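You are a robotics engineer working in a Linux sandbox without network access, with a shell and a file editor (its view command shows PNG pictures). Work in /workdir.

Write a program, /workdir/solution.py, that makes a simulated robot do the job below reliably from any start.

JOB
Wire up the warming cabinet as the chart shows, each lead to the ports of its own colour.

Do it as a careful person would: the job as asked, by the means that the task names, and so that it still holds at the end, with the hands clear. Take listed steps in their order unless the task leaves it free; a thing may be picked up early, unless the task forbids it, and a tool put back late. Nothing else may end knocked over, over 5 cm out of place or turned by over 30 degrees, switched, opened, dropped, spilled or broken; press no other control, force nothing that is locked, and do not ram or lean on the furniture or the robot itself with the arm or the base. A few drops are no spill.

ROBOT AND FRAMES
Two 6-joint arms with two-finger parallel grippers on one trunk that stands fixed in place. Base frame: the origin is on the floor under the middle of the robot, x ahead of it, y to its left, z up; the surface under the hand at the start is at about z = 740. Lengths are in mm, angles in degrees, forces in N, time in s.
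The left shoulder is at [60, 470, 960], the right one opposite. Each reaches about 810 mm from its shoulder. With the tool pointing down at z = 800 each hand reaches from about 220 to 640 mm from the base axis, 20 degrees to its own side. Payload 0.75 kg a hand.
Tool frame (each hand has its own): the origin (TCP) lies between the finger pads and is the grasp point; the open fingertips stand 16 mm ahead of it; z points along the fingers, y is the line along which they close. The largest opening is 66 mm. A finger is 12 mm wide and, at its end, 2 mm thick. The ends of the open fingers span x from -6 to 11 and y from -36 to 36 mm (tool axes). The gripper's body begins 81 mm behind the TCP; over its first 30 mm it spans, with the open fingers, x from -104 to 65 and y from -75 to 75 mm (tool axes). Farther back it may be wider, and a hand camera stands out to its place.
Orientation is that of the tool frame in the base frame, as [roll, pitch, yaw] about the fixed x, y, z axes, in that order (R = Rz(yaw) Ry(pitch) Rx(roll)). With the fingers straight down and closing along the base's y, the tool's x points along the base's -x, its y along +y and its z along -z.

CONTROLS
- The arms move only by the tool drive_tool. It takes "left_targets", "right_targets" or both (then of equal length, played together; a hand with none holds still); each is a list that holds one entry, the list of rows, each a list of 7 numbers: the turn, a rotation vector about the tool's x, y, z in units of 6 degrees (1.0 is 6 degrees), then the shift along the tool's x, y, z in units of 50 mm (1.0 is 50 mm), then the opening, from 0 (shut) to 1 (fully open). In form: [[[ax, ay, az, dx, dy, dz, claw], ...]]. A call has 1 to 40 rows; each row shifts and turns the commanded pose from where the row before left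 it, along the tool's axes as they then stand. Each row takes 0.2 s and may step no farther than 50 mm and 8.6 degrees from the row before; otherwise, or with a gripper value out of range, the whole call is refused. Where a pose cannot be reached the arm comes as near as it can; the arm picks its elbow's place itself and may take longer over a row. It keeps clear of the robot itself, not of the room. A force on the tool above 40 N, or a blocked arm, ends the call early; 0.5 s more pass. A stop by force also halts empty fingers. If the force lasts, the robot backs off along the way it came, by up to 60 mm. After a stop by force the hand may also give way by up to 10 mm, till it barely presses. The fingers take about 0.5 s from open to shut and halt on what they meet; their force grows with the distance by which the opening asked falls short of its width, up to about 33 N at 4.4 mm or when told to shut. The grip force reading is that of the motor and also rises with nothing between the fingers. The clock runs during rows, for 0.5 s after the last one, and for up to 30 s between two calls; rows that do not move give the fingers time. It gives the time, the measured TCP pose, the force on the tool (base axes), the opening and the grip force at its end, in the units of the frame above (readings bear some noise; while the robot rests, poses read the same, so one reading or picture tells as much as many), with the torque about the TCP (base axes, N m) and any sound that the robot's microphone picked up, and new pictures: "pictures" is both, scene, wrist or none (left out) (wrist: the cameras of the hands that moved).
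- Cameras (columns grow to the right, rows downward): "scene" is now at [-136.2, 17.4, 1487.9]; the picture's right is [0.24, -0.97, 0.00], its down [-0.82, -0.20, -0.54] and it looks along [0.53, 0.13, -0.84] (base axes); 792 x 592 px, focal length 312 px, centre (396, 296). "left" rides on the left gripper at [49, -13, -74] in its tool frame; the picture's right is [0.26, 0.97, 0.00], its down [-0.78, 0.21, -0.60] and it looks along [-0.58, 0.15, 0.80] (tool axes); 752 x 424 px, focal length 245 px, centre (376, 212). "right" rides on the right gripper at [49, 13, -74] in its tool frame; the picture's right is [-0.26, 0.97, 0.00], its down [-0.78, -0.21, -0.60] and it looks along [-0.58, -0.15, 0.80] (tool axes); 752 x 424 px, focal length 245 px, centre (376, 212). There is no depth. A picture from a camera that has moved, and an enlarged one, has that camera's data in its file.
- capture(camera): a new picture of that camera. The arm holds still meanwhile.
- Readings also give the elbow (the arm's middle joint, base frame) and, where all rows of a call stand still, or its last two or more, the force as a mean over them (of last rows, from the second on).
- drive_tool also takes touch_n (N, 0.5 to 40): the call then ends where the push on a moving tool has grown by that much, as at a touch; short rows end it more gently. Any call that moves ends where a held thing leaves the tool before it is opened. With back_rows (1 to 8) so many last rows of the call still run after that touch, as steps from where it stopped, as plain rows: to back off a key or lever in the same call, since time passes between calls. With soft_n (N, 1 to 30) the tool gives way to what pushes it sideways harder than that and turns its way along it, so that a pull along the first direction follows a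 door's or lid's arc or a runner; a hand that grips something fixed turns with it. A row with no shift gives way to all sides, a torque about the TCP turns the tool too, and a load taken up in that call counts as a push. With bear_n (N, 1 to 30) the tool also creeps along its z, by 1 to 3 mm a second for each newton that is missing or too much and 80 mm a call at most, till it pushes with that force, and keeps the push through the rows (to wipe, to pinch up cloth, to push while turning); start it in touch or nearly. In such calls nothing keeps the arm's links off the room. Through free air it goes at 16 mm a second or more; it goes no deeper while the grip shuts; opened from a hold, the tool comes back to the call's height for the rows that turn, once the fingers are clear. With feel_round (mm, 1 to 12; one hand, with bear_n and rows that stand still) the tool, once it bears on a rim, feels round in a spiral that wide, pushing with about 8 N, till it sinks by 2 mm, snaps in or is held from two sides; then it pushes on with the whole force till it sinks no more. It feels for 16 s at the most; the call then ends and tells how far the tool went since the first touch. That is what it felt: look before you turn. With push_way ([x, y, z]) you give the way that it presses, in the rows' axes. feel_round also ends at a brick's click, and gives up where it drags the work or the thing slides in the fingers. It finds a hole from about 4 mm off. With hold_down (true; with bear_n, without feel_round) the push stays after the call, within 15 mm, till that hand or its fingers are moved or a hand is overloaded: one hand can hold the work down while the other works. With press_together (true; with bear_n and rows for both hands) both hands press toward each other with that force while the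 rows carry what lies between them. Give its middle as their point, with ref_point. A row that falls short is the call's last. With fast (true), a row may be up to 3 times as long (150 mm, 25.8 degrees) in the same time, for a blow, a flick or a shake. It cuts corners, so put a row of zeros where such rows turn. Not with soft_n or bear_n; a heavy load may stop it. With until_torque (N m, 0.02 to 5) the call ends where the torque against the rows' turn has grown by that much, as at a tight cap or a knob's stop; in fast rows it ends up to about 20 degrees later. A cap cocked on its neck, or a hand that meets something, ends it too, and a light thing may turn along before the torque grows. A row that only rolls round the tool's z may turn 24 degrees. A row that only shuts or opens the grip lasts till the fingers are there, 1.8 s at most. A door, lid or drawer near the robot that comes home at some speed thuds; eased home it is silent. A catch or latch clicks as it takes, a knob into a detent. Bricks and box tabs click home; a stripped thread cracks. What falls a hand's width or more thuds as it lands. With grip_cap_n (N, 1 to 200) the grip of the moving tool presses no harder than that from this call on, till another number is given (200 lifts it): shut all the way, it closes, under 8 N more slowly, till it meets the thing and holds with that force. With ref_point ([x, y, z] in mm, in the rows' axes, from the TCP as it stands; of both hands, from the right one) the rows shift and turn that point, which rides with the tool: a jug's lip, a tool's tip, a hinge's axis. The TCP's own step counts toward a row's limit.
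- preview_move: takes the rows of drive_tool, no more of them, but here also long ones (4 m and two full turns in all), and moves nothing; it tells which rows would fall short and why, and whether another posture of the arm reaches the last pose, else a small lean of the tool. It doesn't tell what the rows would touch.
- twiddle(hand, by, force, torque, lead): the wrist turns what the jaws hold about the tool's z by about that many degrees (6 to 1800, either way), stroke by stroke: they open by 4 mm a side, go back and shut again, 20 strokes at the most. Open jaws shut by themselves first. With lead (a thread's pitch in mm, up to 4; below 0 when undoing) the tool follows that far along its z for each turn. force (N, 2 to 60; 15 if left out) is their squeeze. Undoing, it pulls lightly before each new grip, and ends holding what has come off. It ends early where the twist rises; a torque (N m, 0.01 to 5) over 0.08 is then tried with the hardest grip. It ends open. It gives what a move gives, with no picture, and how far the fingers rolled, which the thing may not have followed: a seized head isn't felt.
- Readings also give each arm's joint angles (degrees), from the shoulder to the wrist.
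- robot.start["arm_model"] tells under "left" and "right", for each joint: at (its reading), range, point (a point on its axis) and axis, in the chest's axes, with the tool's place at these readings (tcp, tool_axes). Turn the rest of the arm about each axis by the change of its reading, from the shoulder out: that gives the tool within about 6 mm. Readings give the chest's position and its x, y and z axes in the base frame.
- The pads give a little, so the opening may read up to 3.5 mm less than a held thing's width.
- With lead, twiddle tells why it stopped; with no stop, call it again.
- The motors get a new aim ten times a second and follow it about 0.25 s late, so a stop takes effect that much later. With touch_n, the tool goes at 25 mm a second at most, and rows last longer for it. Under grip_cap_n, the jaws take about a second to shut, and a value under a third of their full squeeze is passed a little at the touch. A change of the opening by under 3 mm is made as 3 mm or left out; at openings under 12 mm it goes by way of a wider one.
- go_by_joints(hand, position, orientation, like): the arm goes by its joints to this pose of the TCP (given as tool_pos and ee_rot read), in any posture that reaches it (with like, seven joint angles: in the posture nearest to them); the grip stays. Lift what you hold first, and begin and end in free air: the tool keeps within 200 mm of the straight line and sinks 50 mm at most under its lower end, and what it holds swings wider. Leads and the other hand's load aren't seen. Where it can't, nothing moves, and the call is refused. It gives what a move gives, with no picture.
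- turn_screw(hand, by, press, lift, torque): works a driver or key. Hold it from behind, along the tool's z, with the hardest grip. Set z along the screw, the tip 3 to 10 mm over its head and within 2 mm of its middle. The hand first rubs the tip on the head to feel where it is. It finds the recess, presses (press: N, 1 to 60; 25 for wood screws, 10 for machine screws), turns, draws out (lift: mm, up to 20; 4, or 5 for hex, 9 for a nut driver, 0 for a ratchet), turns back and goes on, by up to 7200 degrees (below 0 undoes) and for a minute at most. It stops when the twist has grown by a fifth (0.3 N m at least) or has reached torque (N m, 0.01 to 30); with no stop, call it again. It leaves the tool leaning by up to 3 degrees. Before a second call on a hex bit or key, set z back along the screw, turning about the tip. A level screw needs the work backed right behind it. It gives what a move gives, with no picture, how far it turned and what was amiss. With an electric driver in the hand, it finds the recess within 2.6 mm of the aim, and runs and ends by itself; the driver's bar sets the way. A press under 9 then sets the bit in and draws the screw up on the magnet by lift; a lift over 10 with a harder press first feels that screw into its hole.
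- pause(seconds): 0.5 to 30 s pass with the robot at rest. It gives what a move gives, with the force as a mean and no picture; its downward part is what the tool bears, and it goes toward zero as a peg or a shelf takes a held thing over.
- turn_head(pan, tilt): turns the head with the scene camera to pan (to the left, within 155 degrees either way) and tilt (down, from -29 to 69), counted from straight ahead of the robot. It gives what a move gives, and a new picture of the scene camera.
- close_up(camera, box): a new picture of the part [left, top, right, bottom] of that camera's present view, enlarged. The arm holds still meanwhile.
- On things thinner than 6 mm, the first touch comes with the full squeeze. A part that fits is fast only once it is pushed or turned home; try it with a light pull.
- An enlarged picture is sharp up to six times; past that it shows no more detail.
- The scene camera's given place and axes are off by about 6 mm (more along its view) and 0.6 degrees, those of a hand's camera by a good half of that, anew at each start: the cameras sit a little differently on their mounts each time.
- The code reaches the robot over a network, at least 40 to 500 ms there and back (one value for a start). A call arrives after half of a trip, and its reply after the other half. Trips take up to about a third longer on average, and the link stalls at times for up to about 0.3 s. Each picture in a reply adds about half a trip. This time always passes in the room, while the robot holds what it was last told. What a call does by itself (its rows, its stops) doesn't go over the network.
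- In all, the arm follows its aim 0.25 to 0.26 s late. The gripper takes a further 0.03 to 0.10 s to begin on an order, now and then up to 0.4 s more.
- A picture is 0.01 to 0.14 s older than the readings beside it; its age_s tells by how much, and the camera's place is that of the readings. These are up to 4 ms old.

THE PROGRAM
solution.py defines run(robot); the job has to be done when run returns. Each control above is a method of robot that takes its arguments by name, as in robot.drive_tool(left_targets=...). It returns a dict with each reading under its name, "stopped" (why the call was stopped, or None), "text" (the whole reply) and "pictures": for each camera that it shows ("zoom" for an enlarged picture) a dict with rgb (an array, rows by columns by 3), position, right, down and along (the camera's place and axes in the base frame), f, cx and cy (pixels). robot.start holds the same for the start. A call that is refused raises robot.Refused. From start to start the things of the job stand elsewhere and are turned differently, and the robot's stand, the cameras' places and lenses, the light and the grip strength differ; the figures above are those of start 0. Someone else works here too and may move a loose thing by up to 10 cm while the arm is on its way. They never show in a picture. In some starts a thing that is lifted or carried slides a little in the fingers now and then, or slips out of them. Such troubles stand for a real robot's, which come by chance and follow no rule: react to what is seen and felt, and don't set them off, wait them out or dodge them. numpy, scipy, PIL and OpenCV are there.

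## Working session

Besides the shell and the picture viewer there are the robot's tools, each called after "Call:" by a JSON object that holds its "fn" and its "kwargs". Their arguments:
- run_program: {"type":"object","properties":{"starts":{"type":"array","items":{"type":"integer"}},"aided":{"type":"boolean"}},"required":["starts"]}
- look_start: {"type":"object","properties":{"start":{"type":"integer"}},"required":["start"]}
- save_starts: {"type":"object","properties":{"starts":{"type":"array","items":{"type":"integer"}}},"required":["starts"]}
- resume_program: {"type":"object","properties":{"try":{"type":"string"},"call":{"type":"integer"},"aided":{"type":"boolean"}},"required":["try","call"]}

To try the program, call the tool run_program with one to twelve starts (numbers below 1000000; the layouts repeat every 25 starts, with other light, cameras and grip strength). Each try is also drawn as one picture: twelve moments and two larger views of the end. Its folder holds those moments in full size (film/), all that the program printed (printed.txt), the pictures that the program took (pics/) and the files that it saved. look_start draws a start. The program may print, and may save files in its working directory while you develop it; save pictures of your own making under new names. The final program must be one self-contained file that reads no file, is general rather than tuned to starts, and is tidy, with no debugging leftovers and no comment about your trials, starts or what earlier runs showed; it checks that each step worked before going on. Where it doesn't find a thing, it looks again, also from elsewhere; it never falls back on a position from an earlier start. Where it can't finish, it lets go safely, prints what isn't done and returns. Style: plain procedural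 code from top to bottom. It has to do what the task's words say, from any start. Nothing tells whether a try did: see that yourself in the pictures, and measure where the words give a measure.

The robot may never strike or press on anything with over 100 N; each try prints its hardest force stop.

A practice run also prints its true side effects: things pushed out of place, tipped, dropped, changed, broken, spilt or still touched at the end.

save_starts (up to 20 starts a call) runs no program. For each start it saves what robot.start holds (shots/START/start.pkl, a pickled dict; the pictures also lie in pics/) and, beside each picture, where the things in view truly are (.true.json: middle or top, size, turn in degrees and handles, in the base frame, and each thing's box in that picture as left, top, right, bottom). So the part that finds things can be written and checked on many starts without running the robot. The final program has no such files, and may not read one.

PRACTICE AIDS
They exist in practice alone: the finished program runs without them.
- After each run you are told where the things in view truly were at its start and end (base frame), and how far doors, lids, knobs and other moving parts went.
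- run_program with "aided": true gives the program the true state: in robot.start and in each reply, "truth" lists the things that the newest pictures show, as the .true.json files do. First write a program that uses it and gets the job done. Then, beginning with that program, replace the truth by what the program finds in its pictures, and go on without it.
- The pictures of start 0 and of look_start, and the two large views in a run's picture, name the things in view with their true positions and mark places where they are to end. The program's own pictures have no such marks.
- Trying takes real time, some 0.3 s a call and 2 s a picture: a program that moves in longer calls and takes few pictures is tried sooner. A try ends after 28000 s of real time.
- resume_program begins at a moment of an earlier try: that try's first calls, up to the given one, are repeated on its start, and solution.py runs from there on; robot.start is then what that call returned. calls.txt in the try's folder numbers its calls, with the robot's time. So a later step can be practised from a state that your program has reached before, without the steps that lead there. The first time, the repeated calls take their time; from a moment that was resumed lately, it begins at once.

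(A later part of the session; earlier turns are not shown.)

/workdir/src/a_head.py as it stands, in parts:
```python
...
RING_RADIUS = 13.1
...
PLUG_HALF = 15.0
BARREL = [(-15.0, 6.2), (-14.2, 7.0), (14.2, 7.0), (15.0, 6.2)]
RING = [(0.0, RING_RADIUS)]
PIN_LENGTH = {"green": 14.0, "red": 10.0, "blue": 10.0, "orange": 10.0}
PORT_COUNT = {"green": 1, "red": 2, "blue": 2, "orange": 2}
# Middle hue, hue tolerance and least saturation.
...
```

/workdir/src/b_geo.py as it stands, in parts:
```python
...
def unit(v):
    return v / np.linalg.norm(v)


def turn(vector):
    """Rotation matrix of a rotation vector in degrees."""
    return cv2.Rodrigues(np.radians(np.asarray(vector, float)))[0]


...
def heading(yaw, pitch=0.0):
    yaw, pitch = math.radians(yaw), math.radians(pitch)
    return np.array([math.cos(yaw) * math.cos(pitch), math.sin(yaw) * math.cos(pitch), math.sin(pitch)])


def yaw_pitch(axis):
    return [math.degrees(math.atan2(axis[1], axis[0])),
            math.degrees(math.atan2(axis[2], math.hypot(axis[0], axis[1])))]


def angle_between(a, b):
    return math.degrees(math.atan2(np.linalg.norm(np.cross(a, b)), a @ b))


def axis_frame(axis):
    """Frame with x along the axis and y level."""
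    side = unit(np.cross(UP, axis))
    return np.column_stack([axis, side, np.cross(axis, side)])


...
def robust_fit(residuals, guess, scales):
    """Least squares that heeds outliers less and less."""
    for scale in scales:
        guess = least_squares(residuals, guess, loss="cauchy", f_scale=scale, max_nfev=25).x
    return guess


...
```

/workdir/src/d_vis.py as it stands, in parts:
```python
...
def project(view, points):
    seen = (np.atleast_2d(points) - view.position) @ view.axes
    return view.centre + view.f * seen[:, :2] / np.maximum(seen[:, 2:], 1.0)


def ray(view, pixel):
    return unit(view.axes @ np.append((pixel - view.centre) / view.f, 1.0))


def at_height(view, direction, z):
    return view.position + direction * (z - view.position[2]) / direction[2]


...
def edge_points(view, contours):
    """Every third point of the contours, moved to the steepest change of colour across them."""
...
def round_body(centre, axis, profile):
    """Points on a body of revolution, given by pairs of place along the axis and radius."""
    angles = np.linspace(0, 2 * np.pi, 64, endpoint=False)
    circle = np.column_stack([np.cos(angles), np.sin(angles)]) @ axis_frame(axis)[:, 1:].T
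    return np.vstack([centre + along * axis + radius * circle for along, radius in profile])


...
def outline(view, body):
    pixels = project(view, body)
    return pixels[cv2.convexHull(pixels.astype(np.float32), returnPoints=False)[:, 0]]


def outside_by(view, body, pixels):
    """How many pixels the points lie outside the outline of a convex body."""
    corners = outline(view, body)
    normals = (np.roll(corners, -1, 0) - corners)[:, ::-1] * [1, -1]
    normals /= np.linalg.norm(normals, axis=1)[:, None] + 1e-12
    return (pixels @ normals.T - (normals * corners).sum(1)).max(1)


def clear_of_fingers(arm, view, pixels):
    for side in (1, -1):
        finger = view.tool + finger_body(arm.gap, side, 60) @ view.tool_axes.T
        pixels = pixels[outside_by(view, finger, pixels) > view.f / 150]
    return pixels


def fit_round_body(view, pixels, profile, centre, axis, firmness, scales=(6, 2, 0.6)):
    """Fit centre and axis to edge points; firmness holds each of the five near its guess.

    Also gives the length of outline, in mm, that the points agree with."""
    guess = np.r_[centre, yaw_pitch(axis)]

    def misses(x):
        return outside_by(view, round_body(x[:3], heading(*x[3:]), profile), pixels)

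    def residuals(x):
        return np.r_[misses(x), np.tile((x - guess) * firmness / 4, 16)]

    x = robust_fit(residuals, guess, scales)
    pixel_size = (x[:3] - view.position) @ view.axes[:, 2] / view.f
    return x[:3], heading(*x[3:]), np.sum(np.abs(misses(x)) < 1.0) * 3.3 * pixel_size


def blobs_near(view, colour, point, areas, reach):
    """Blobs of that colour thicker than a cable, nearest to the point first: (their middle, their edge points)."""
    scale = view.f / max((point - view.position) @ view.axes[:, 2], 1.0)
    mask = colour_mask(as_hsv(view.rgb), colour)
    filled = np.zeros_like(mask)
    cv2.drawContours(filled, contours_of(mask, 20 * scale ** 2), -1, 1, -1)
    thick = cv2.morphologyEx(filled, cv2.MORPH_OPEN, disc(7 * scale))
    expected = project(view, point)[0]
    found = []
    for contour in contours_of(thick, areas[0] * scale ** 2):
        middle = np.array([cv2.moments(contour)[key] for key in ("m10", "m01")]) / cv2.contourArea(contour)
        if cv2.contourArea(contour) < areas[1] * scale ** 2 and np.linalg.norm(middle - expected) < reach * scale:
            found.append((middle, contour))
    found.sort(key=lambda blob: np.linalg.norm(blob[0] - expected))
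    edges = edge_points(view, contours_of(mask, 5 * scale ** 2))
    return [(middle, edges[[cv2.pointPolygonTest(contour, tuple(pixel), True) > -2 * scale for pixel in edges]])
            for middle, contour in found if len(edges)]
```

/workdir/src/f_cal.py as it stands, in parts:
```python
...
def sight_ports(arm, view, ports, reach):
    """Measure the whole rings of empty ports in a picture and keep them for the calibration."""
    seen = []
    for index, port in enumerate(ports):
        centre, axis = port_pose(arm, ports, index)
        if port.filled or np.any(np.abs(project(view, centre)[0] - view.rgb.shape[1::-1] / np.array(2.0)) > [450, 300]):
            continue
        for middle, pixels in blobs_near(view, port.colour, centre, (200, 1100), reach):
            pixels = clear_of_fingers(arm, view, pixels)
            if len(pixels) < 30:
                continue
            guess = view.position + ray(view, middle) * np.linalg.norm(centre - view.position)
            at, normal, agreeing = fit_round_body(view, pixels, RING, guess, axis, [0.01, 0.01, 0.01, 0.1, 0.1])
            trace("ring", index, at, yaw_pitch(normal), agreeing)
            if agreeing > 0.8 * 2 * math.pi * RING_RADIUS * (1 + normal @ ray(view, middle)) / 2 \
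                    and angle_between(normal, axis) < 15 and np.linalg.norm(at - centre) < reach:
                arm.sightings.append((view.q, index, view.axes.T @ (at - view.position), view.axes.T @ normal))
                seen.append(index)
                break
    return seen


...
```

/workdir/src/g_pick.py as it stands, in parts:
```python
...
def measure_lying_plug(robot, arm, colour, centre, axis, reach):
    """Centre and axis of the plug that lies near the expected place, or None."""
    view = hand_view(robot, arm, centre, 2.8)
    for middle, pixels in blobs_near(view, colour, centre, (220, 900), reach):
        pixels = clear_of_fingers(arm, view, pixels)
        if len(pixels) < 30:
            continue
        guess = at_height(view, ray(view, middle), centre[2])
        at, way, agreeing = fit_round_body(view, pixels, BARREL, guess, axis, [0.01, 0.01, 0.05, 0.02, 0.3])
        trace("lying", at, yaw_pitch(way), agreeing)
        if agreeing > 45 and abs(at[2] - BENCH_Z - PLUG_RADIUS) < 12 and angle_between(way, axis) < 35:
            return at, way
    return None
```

View /tmp/m.png

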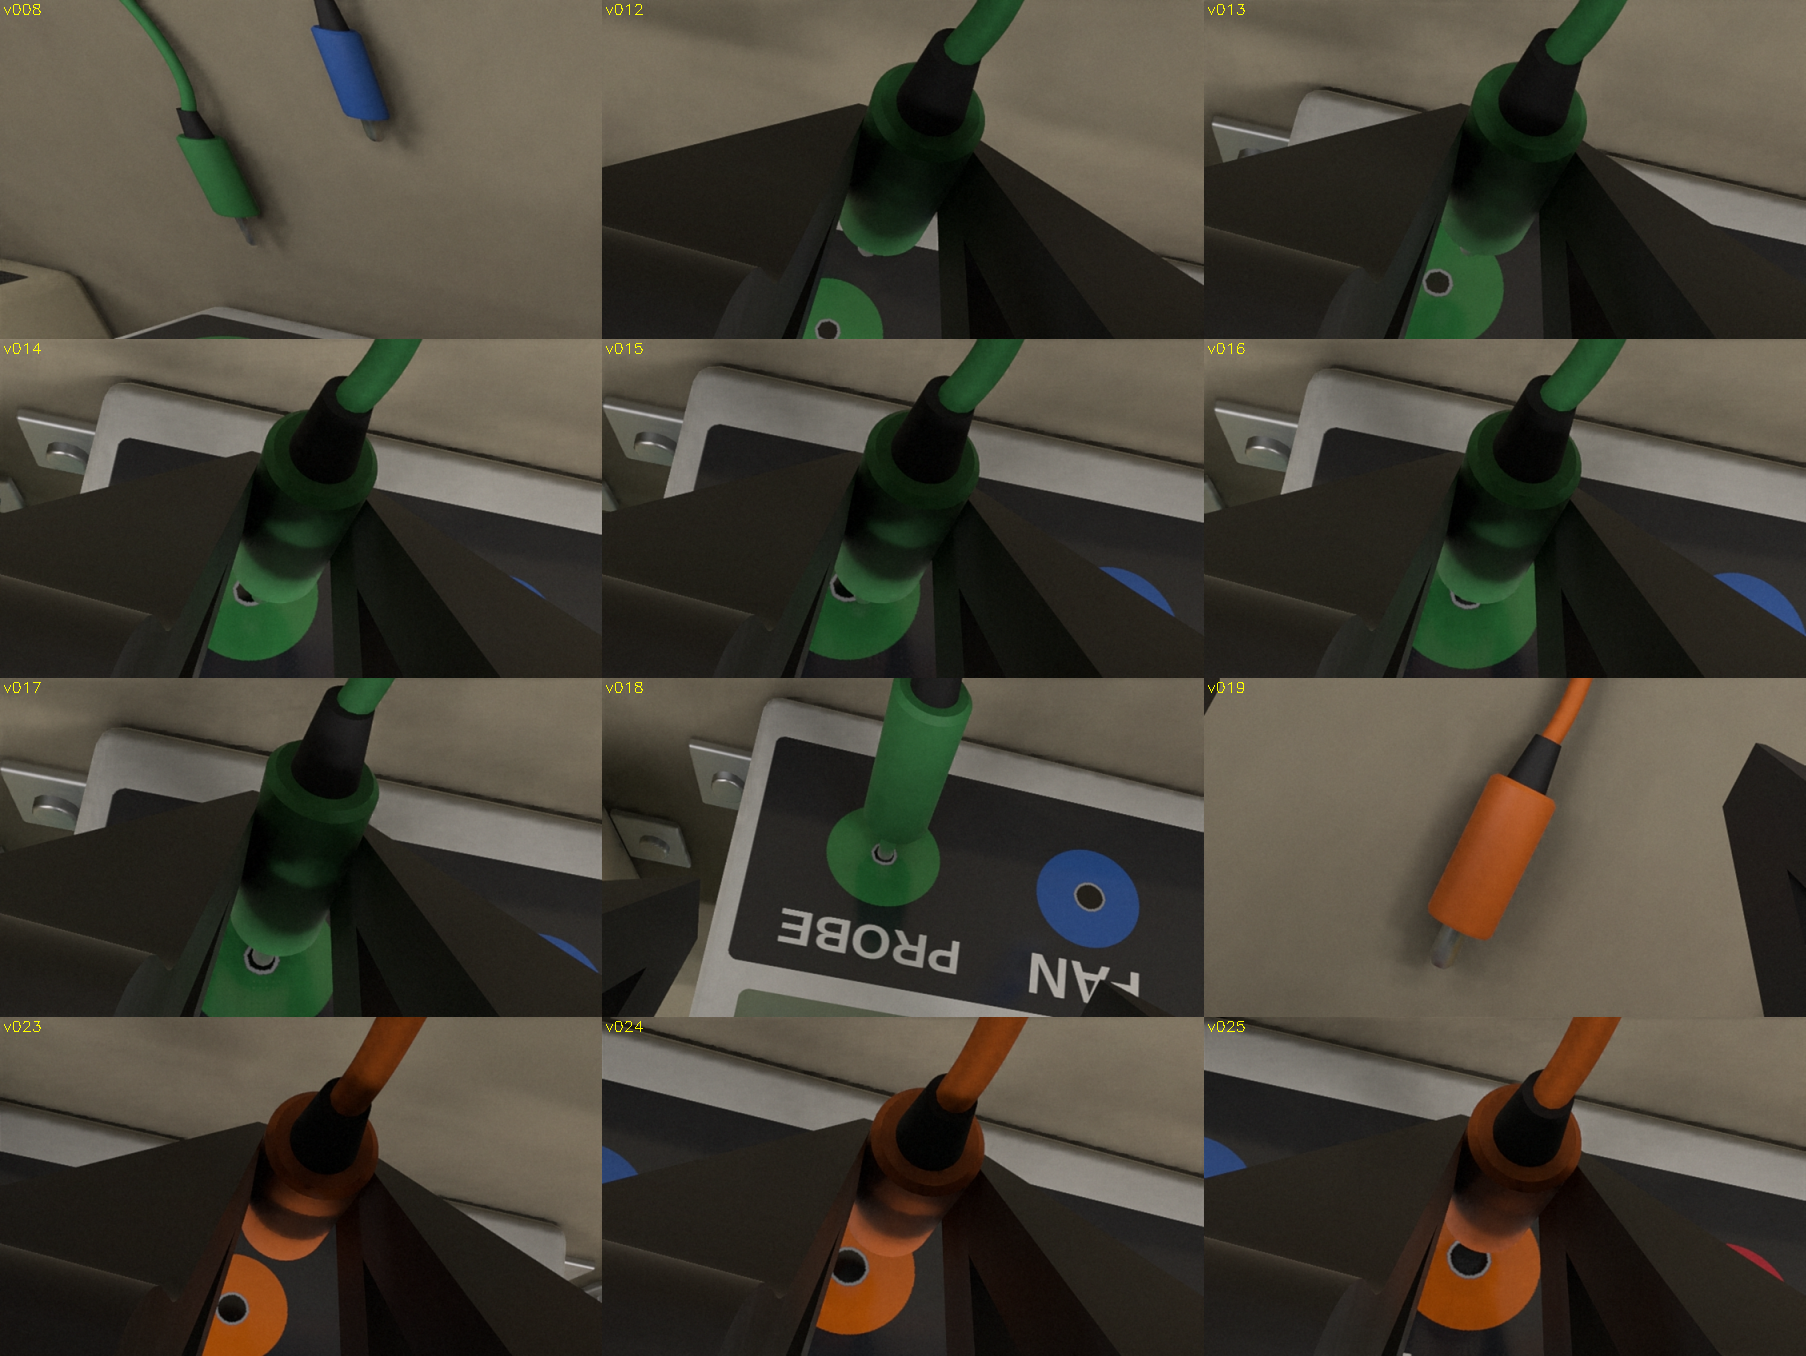

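View /tmp/m2.png

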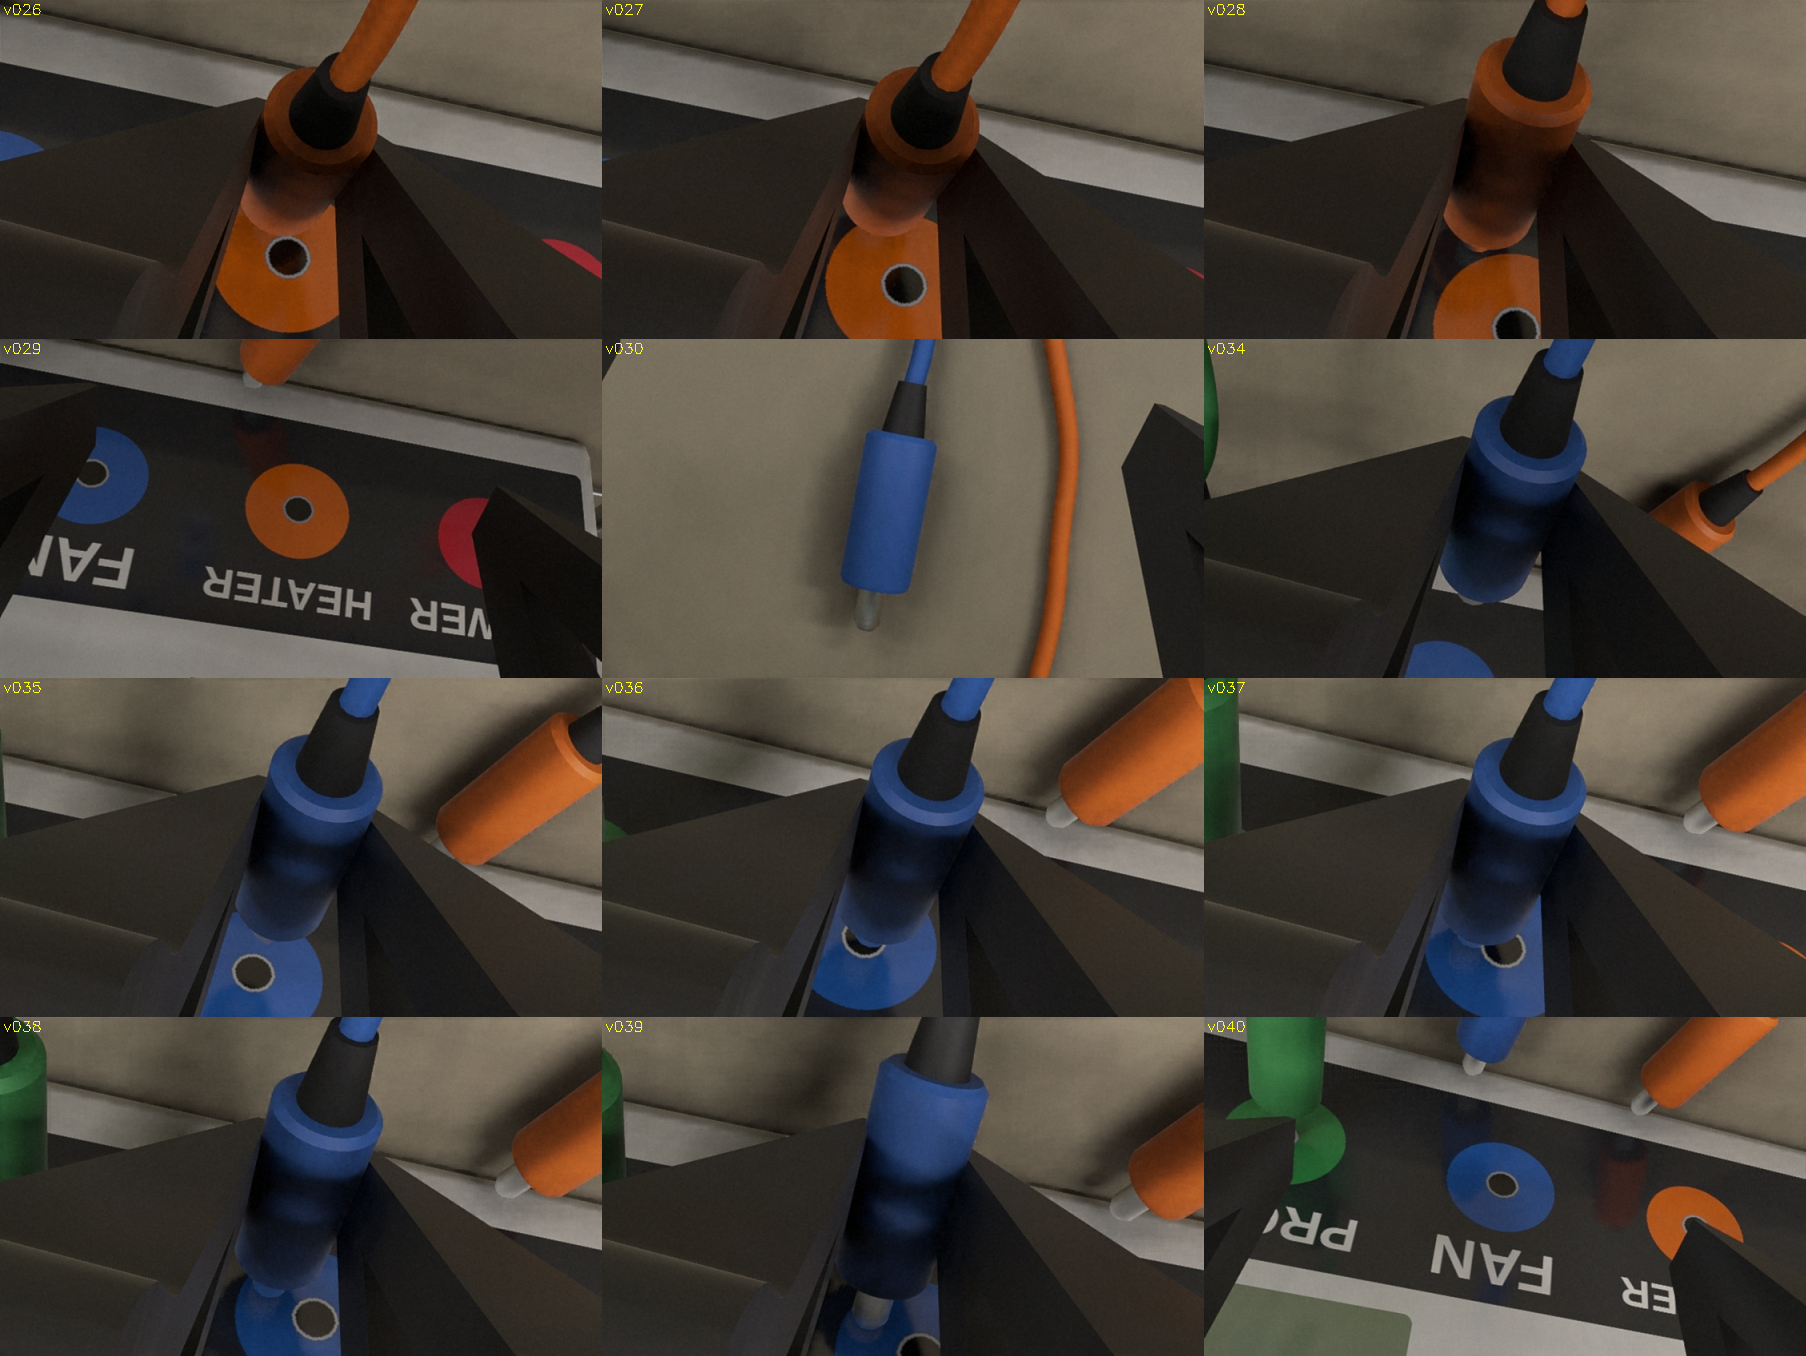

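```bash
cd /workdir && cat > dev/off.py <<'E'
import glob,pickle,sys,os
src=''.join(open(f).read() for f in sorted(glob.glob('/workdir/src/[a-z]_*.py')))
exec(src)
np.set_printoptions(precision=2,suppress=True,linewidth=200)
def trace(*a): pass
def load(run,n):
    d=pickle.load(open(f'/workdir/runs/{run}/v{n:03d}.pkl','rb')); v=SimpleNamespace(**d)
    v.rgb=cv2.imread(f'/workdir/runs/{run}/v{n:03d}.png')[:,:,::-1].copy(); return v
def bright(v,k=2):
    g=(v.rgb.astype(np.float32)/255)**0.5*255
    return cv2.resize(g.astype(np.uint8)[:,:,::-1],None,fx=k,fy=k,interpolation=cv2.INTER_CUBIC)
def dots(im,px,col,k=2,r=1):
    for p in px: cv2.circle(im,(int(round((p[0]*k-.5)*16)),int(round((p[1]*k-.5)*16))),r*16,col,-1,cv2.LINE_AA,4)
def poly(im,px,col,k=2):
    cv2.polylines(im,[np.rint((px*k-.5)*16).astype(np.int32)],True,col,1,cv2.LINE_AA,4)
E
cat > /tmp/g.py <<'E'
exec(open('/workdir/dev/off.py').read())
ims=[]
for n,col in ((19,'orange'),(30,'blue'),(8,'green')):
    v=load('011_start0',n)
    mid,px=blobs_near(v,col,v.point,(200,900),30)[0]
    g=at_height(v,ray(v,mid),747)
    def body(x): 
        return round_body(x[:3],heading(x[3],0),[(-x[4],7-x[5]),(-x[4]+x[5],7),(x[4]-x[6],7),(x[4],7-x[6])])
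    x=robust_fit(lambda x:outside_by(v,body(x),px),np.r_[g,0,15,.8,.8],(6,2,.6))
    r=outside_by(v,body(x),px)
    print(col,x,np.mean(abs(r)<1),np.std(r[abs(r)<1]), angle_between(v.position-x[:3],heading(x[3])))
    # rectify
    a=heading(x[3]); s=unit(np.cross(a,v.position-x[:3]))
    U,V=np.meshgrid(np.arange(-32,32,.04),np.arange(-9,9,.04))
    P=x[:3]+U[...,None]*a+V[...,None]*s
    p=project(v,P.reshape(-1,3)).reshape(*U.shape,2).astype(np.float32)-.5
    im=cv2.remap(bright(v,1),p[...,0],p[...,1],cv2.INTER_CUBIC)
    for u in range(-30,31,5): cv2.line(im,(int((u+32)*25),0),(int((u+32)*25),im.shape[0]),(255,255,255),1); cv2.putText(im,str(u),(int((u+32)*25),15),0,.5,(0,0,0))
    for w in range(-8,9,2): cv2.line(im,(0,int((w+9)*25)),(im.shape[1],int((w+9)*25)),(255,255,255),1)
    ims.append(im)
cv2.imwrite('/tmp/m.png',np.vstack(ims))
E
python /tmp/g.py
```

```text
orange [419.76 232.54 746.82 -13.99  15.04   1.06   0.75] 0.9939759036144579 0.1428258148549977 94.29383091005514
blue [378.86 133.33 747.04   3.07  15.08   1.     0.73] 0.9887005649717514 0.12714471644455613 95.99542276593513
green [440.34  63.62 746.26   3.83  13.85   0.     0.97] 0.5806451612903226 0.26522895244500894 104.36133063467085
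```

View /tmp/m.png

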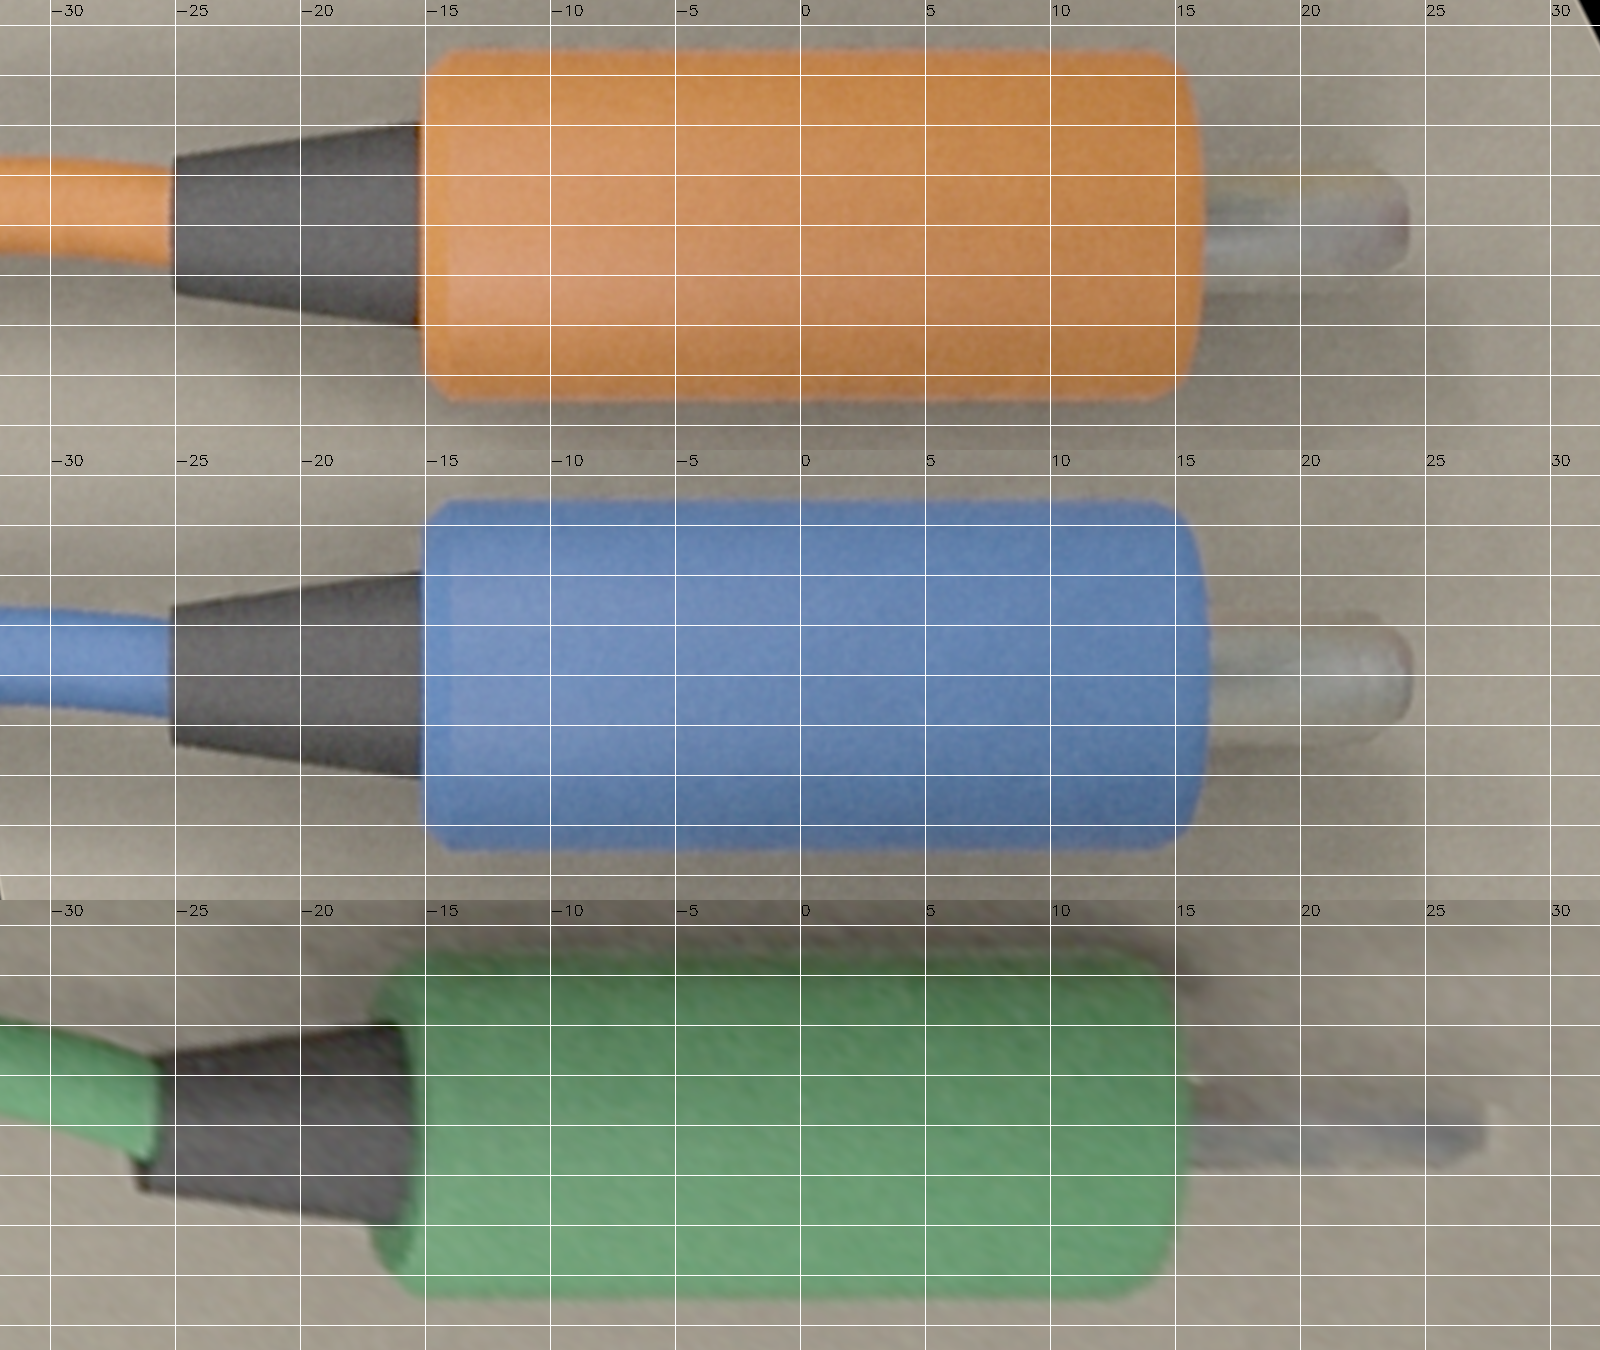

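```bash
cd /workdir && python - <<'E'
s=open('src/a_head.py').read()
s=s.replace("""BARREL = [(-15.0, 6.2), (-14.2, 7.0), (14.2, 7.0), (15.0, 6.2)]
RING = [(0.0, RING_RADIUS)]
PIN_LENGTH = {"green": 14.0, "red": 10.0, "blue": 10.0, "orange": 10.0}
""","""# Round parts, as pairs of place along the axis and radius.
BARREL = [(-15.0, 6.0), (-14.0, 7.0), (14.2, 7.0), (15.0, 6.2)]
BOOT = [(-25.0, 2.75), (-15.0, 4.1)]
RING = [(0.0, RING_RADIUS)]
COLLAR_RADIUS = {"green": 2.9, "red": 3.8, "blue": 3.8, "orange": 3.8}
PIN_LENGTH = {"green": 14.0, "red": 9.5, "blue": 9.5, "orange": 9.5}
""")
open('src/a_head.py','w').write(s)
s=open('src/d_vis.py').read()
s=s.replace('''def fit_round_body(view, pixels, profile, centre, axis, firmness, scales=(6, 2, 0.6)):
    """Fit centre and axis to edge points; firmness holds each of the five near its guess.
''','''def fit_round_body(view, pixels, parts, centre, axis, firmness, scales=(6, 2, 0.6)):
    """Fit centre and axis to edge points; firmness holds each of the five near its guess.
''').replace('''        return outside_by(view, round_body(x[:3], heading(*x[3:]), profile), pixels)
''','''        return off_outlines(view, parts, x[:3], heading(*x[3:]), pixels)
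''').replace('''def clear_of_fingers(''','''def off_outlines(view, parts, centre, axis, pixels):
    """How far each point lies from the nearest outline of these round parts."""
    misses = np.array([outside_by(view, round_body(centre, axis, part), pixels) for part in parts])
    return misses[np.abs(misses).argmin(0), np.arange(len(pixels))]


def clear_of_fingers(''')
s=s.replace('''def blobs_near(''','''def find_edges(view):
    """The edges of a picture, those in shadow too: points on them, and a map of how near each pixel is to one."""
    picture = cv2.GaussianBlur(np.sqrt(view.rgb.astype(np.float32) + 6), (0, 0), 1.5)
    slopes = [cv2.Sobel(picture, cv2.CV_32F, *order) for order in ((1, 0), (0, 1))]
    grain = np.median(np.hypot(*slopes).max(2))
    edges = cv2.Canny(*[(slope * 100).astype(np.int16) for slope in slopes], 280 * grain, 500 * grain, L2gradient=True)
    chains = [line[:, 0] for line in cv2.findContours(edges, cv2.RETR_LIST, cv2.CHAIN_APPROX_NONE)[0] if len(line) > 30]
    nearness = np.exp(-0.5 * (cv2.distanceTransform(255 - edges, cv2.DIST_L2, 3) / 2.5) ** 2)
    nearness[[0, -1]] = nearness[:, [0, -1]] = 0
    return edge_points(view, chains), nearness


def outline_points(view, body):
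    """Points in space, about 1 mm apart, along the outline that a convex body shows."""
    corners = body[cv2.convexHull(project(view, body).astype(np.float32), returnPoints=False)[:, 0]]
    corners = np.vstack([corners, corners[:1]])
    length = np.r_[0, np.cumsum(np.linalg.norm(np.diff(corners, axis=0), axis=1))]
    return np.column_stack([np.interp(np.arange(0, length[-1], 1.0), length, values) for values in corners.T])


def match_parts(view, edges, parts, centre, axis, spans, pitches, firmness):
    """Search shifts (along, across, up) and pitches of round parts for the best match with the edges, then fit."""
    pixels, nearness = edges
    frame = axis_frame(axis)
    points = np.vstack([outline_points(view, round_body(centre, axis, part)) for part in parts]) - centre
    shifts = np.stack(np.meshgrid(*spans), -1).reshape(-1, 3) @ frame.T
    best = (-1.0, None, None)
    for pitch in pitches:
        swing = turn(pitch * frame[:, 1])
        seen = project(view, (centre + shifts[:, None] + points @ swing.T).reshape(-1, 3)).astype(int)
        seen = np.clip(seen, 0, np.array(nearness.shape[::-1]) - 1)
        scores = nearness[seen[:, 1], seen[:, 0]].reshape(len(shifts), -1).mean(1)
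        if scores.max() > best[0]:
            best = (scores.max(), centre + shifts[scores.argmax()], swing @ axis)
    near = pixels[np.abs(off_outlines(view, parts, best[1], best[2], pixels)) < 6]
    if len(near) < 30:
        return centre, axis, 0.0
    return fit_round_body(view, near, parts, best[1], best[2], firmness, (2, 0.6))


def blobs_near(''')
open('src/d_vis.py','w').write(s)
for f in ('src/f_cal.py','src/g_pick.py'):
    s=open(f).read().replace('pixels, RING,','pixels, [RING],').replace('pixels, BARREL,','pixels, [BARREL],')
    open(f,'w').write(s)
E
cat > /tmp/g.py <<'E'
exec(open('/workdir/dev/off.py').read())
import time
ims=[]
for col,tilt,pc,ns in (('green',30,[505,65.5,779],(11,12,13,14,17)),('orange',40,[501.5,165.6,779],(22,23,24,25,28)),('blue',22,[502.5,115.4,779],(33,34,35,36,39))):
  for n in ns:
    v=load('011_start0',n); t0=time.time()
    e=find_edges(v)
    a=v.tool_axes@np.array([-math.cos(math.radians(tilt)),0,math.sin(math.radians(tilt))])
    c=v.tool+v.tool_axes@[1,0,14]
    c,a,ag=match_parts(v,e,[BARREL,BOOT],c,a,[np.arange(-8,8.1,1),[-.3,0,.3],np.arange(-4,4.1,.4)],np.arange(-16,16.1,2),[.02]*5)
    t1=time.time()
    parts=[RING,[(0,COLLAR_RADIUS[col])]]
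    r,ra,rg=match_parts(v,e,parts,np.array(pc),np.array([1.,0,0]),[np.arange(-6,6.1,1),np.arange(-12,12.1,.4),np.arange(-10,10.1,.4)],[0],[.02,.02,.02,3,3])
    print(n,v.tool_axes.T@(c-v.tool),np.array(yaw_pitch(-v.tool_axes.T@a)),'%.1f'%ag,'ring',r,np.array(yaw_pitch(ra)),'%.1f'%rg,'tip',c+a*(15+PIN_LENGTH[col])-r,'%.2f %.2f'%(t1-t0,time.time()-t1))
    im=bright(v); dots(im,e[0],(0,255,255))
    for p in (BARREL,BOOT): poly(im,outline(v,round_body(c,a,p)),(0,0,255))
    for p in parts: poly(im,outline(v,round_body(r,ra,p)),(255,0,255))
    ims.append(im[:,450:1050])
cv2.imwrite('/tmp/m.png',cv2.resize(np.vstack([np.hstack(ims[i:i+5]) for i in (0,5,10)]),None,fx=.62,fy=.62,interpolation=cv2.INTER_AREA))
E
python /tmp/g.py
```

```text
11 [ 2.22  0.07 12.68] [  0.66 -31.09] 140.5 ring [496.39  62.69 774.02] [ 0.02 -0.02] 21.3 tip [-36.61   8.37  -1.55] 0.24 0.53
12 [ 2.24  0.06 12.61] [  0.63 -31.01] 141.1 ring [501.58  65.76 779.98] [0.04 0.06] 67.8 tip [-45.2    0.69  -1.55] 0.20 0.25
13 [ 2.22  0.08 12.66] [  0.46 -30.99] 142.6 ring [500.51  65.08 780.22] [-0.1   0.01] 80.6 tip [-15.02   3.32  -1.14] 0.23 0.27
14 [ 2.23  0.06 12.61] [  0.35 -31.01] 142.6 ring [501.71  64.91 780.53] [0.21 0.15] 86.0 tip [-8.02  1.77  3.26] 0.22 0.29
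17 [ 2.54  0.13 11.8 ] [ -0.69 -19.77] 153.5 ring [509.78  69.28 775.39] [0.05 0.03] 36.5 tip [-4.47 -4.95  5.51] 0.23 0.48
22 [ 1.62  0.05 14.06] [ -0.11 -40.33] 122.4 ring [493.74 159.47 770.46] [-0.04  0.02] 25.0 tip [-49.83  68.52  16.04] 0.22 0.30
23 [ 1.58  0.05 14.07] [  0.   -40.25] 130.3 ring [503.86 165.5  778.96] [-0.19 -0.05] 97.8 tip [-45.52   1.84  -4.17] 0.21 0.32
24 [ 1.68  0.05 13.97] [  0.05 -40.36] 138.8 ring [501.65 165.36 779.71] [ 0.11 -0.11] 84.3 tip [-14.16   2.89  -2.85] 0.21 0.36
25 [ 1.59  0.03 14.09] [  0.11 -40.23] 136.4 ring [501.61 164.67 779.71] [ 0.14 -0.12] 104.3 tip [-4.46  0.2  -3.99] 0.22 0.44
28 [ 4.05  0.07 12.19] [ -0.35 -24.03] 136.5 ring [507.6  156.63 772.6 ] [-0.04  0.01] 33.7 tip [-6.22 -0.27 -6.39] 0.25 0.31
33 [ 1.33  0.11 12.48] [  0.   -22.84] 153.4 ring [502.5 115.4 779. ] [0. 0.] 0.0 tip [-97.98  18.42   7.59] 0.23 0.25
34 [ 1.31  0.09 12.5 ] [  0.08 -22.82] 156.2 ring [502.02 115.42 779.14] [ 0.01 -0.01] 46.4 tip [-41.03  -1.42  -1.13] 0.30 0.42
35 [ 1.35  0.09 12.46] [  0.07 -22.87] 167.1 ring [501.01 115.1  779.94] [-0.28  0.04] 70.8 tip [-11.96   0.22  -1.2 ] 0.22 0.31
36 [ 1.38  0.07 12.37] [  0.11 -22.91] 160.8 ring [504.18 115.46 778.86] [ 3.4  -0.46] 87.1 tip [-6.48  0.    2.82] 0.21 0.30
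39 [ 0.24  0.78 14.59] [0.27 2.38] 102.3 ring [509.21 106.2  768.93] [-0.26 -0.12] 34.1 tip [-3.24 -0.34  4.45] 0.25 0.36
```

View /tmp/m.png

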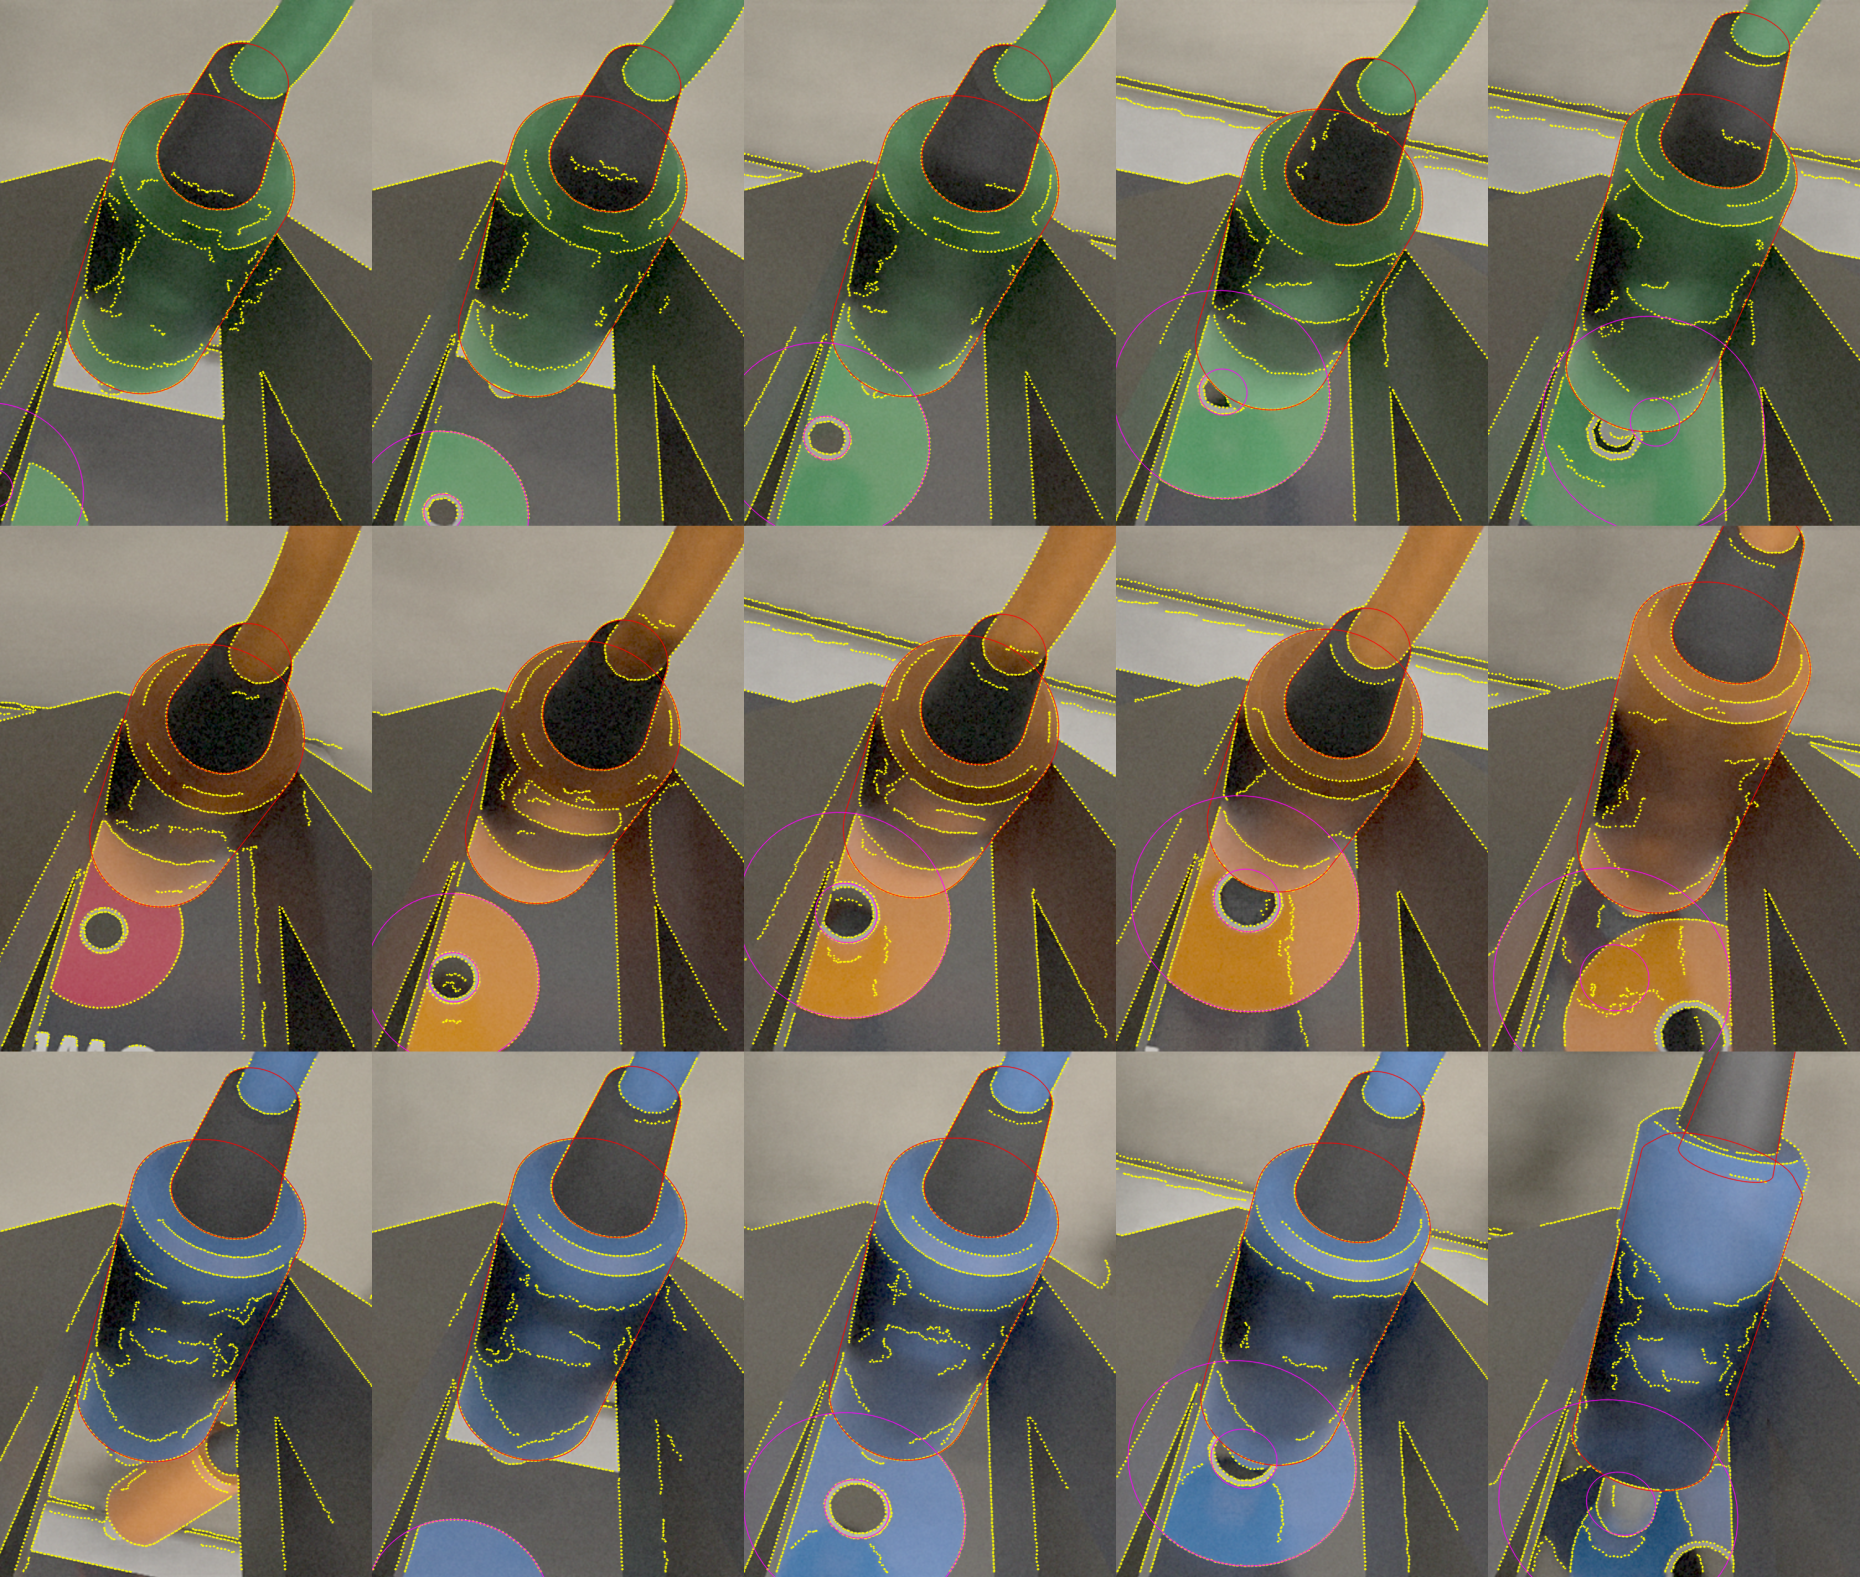

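```bash
cd /workdir && cat > /tmp/g.py <<'E'
exec(open('/workdir/dev/off.py').read())
for n,col,pc in ((29,'orange',[501.5,165.4,779.5]),(40,'blue',[501.5,115.4,779.5]),(18,'blue',[501.5,115.4,779.5]),(18,'green',[501.5,65.4,779.5]),(13,'green',[501.5,65.4,779.5]),(35,'blue',[501.5,115.4,779.5])):
    v=load('011_start0',n); e=find_edges(v)
    r,ra,rg=match_parts(v,e,[RING],np.array(pc),np.array([1.,0,0]),[np.arange(-6,6.1,1),np.arange(-6,6.1,.4),np.arange(-6,6.1,.4)],[0],[.02,.02,.02,.3,.3])
    P=np.array([v.position+ray(v,p)*((r-v.position)@ra)/(ray(v,p)@ra) for p in e[0]])-r
    d=np.linalg.norm(P,axis=1)
    h,b=np.histogram(d,np.arange(1.5,5,.1)); print(n,col,r,yaw_pitch(ra),{round(x+.05,2):k for x,k in zip(b,h) if k>3})
    m=(d>3.5)&(d<4.4) if col!='green' else (d>2.55)&(d<3.4); print('   centre',(P[m].max(0)+P[m].min(0))/2, np.median(d[m]))
E
python /tmp/g.py; head -50 runs/011_start0/calls.txt | tail -8 | cut -c1-300
```

```text
29 orange [501.53 165.09 779.1 ] [0.6090450983642973, -0.4200526437433823] {np.float64(3.05): np.int64(14), np.float64(3.15): np.int64(6), np.float64(3.25): np.int64(15), np.float64(3.35): np.int64(14), np.float64(3.45): np.int64(13), np.float64(3.55): np.int64(7), np.float64(3.65): np.int64(16), np.float64(3.75): np.int64(9), np.float64(3.85): np.int64(8), np.float64(3.95): np.int64(15), np.float64(4.05): np.int64(6), np.float64(4.15): np.int64(7)}
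   centre [-0.    0.1  -0.19] 3.8436651817825114
40 blue [500.94 114.8  779.67] [0.6323131530020354, -0.5385319322398766] {np.float64(2.85): np.int64(8), np.float64(2.95): np.int64(16), np.float64(3.05): np.int64(10), np.float64(3.25): np.int64(8), np.float64(3.35): np.int64(6), np.float64(3.45): np.int64(14), np.float64(3.55): np.int64(35), np.float64(3.65): np.int64(6), np.float64(3.75): np.int64(6), np.float64(3.85): np.int64(6), np.float64(3.95): np.int64(8)}
   centre [-0.    0.11 -0.17] 3.586729066165654
18 blue [501.04 114.47 779.62] [0.4954293419880933, -0.5247668280477372] {np.float64(2.85): np.int64(9), np.float64(2.95): np.int64(9), np.float64(3.05): np.int64(9), np.float64(3.15): np.int64(10), np.float64(3.25): np.int64(8), np.float64(3.35): np.int64(8), np.float64(3.45): np.int64(11), np.float64(3.55): np.int64(24), np.float64(3.65): np.int64(11), np.float64(3.75): np.int64(4), np.float64(3.85): np.int64(7), np.float64(3.95): np.int64(5), np.float64(4.05): np.int64(9), np.float64(4.25): np.int64(6)}
   centre [-0.    0.25 -0.24] 3.6860467001787356
18 green [500.99  64.5  780.86] [0.5739617894801327, -0.1740861240763334] {np.float64(1.65): np.int64(4), np.float64(1.95): np.int64(7), np.float64(2.05): np.int64(4), np.float64(2.15): np.int64(9), np.float64(2.25): np.int64(10), np.float64(2.35): np.int64(5), np.float64(2.55): np.int64(4), np.float64(2.65): np.int64(10), np.float64(2.75): np.int64(7), np.float64(2.85): np.int64(10), np.float64(2.95): np.int64(12), np.float64(3.65): np.int64(5), np.float64(4.05): np.int64(4)}
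   centre [-0.    0.04  0.03] 2.8246997096148685
13 green [501.98  65.4  779.55] [-1.3756374369748332, 0.2137118585327028] {np.float64(2.05): np.int64(8), np.float64(2.15): np.int64(11), np.float64(2.25): np.int64(11), np.float64(2.35): np.int64(8), np.float64(2.45): np.int64(5), np.float64(2.55): np.int64(8), np.float64(2.75): np.int64(16), np.float64(2.85): np.int64(12), np.float64(2.95): np.int64(16), np.float64(3.05): np.int64(5), np.float64(3.15): np.int64(14), np.float64(3.25): np.int64(8), np.float64(4.25): np.int64(4), np.float64(4.35): np.int64(8), np.float64(4.55): np.int64(4), np.float64(4.65): np.int64(4)}
   centre [-0.01 -0.15  0.07] 2.917438672892275
35 blue [493.15 120.51 775.06] [1.0055702546315952, 1.2497032041867584] {np.float64(1.55): np.int64(7), np.float64(3.65): np.int64(4), np.float64(4.65): np.int64(4)}
   centre [-0.03 -0.15 -0.75] 3.9236393345417424
43 54.8 s close_up
44 56.4 s drive_tool
45 58.2 s drive_tool
46 58.5 s close_up
47 59.9 s drive_tool
48 60.3 s close_up
49 62.1 s drive_tool
50 63.3 s drive_tool
```

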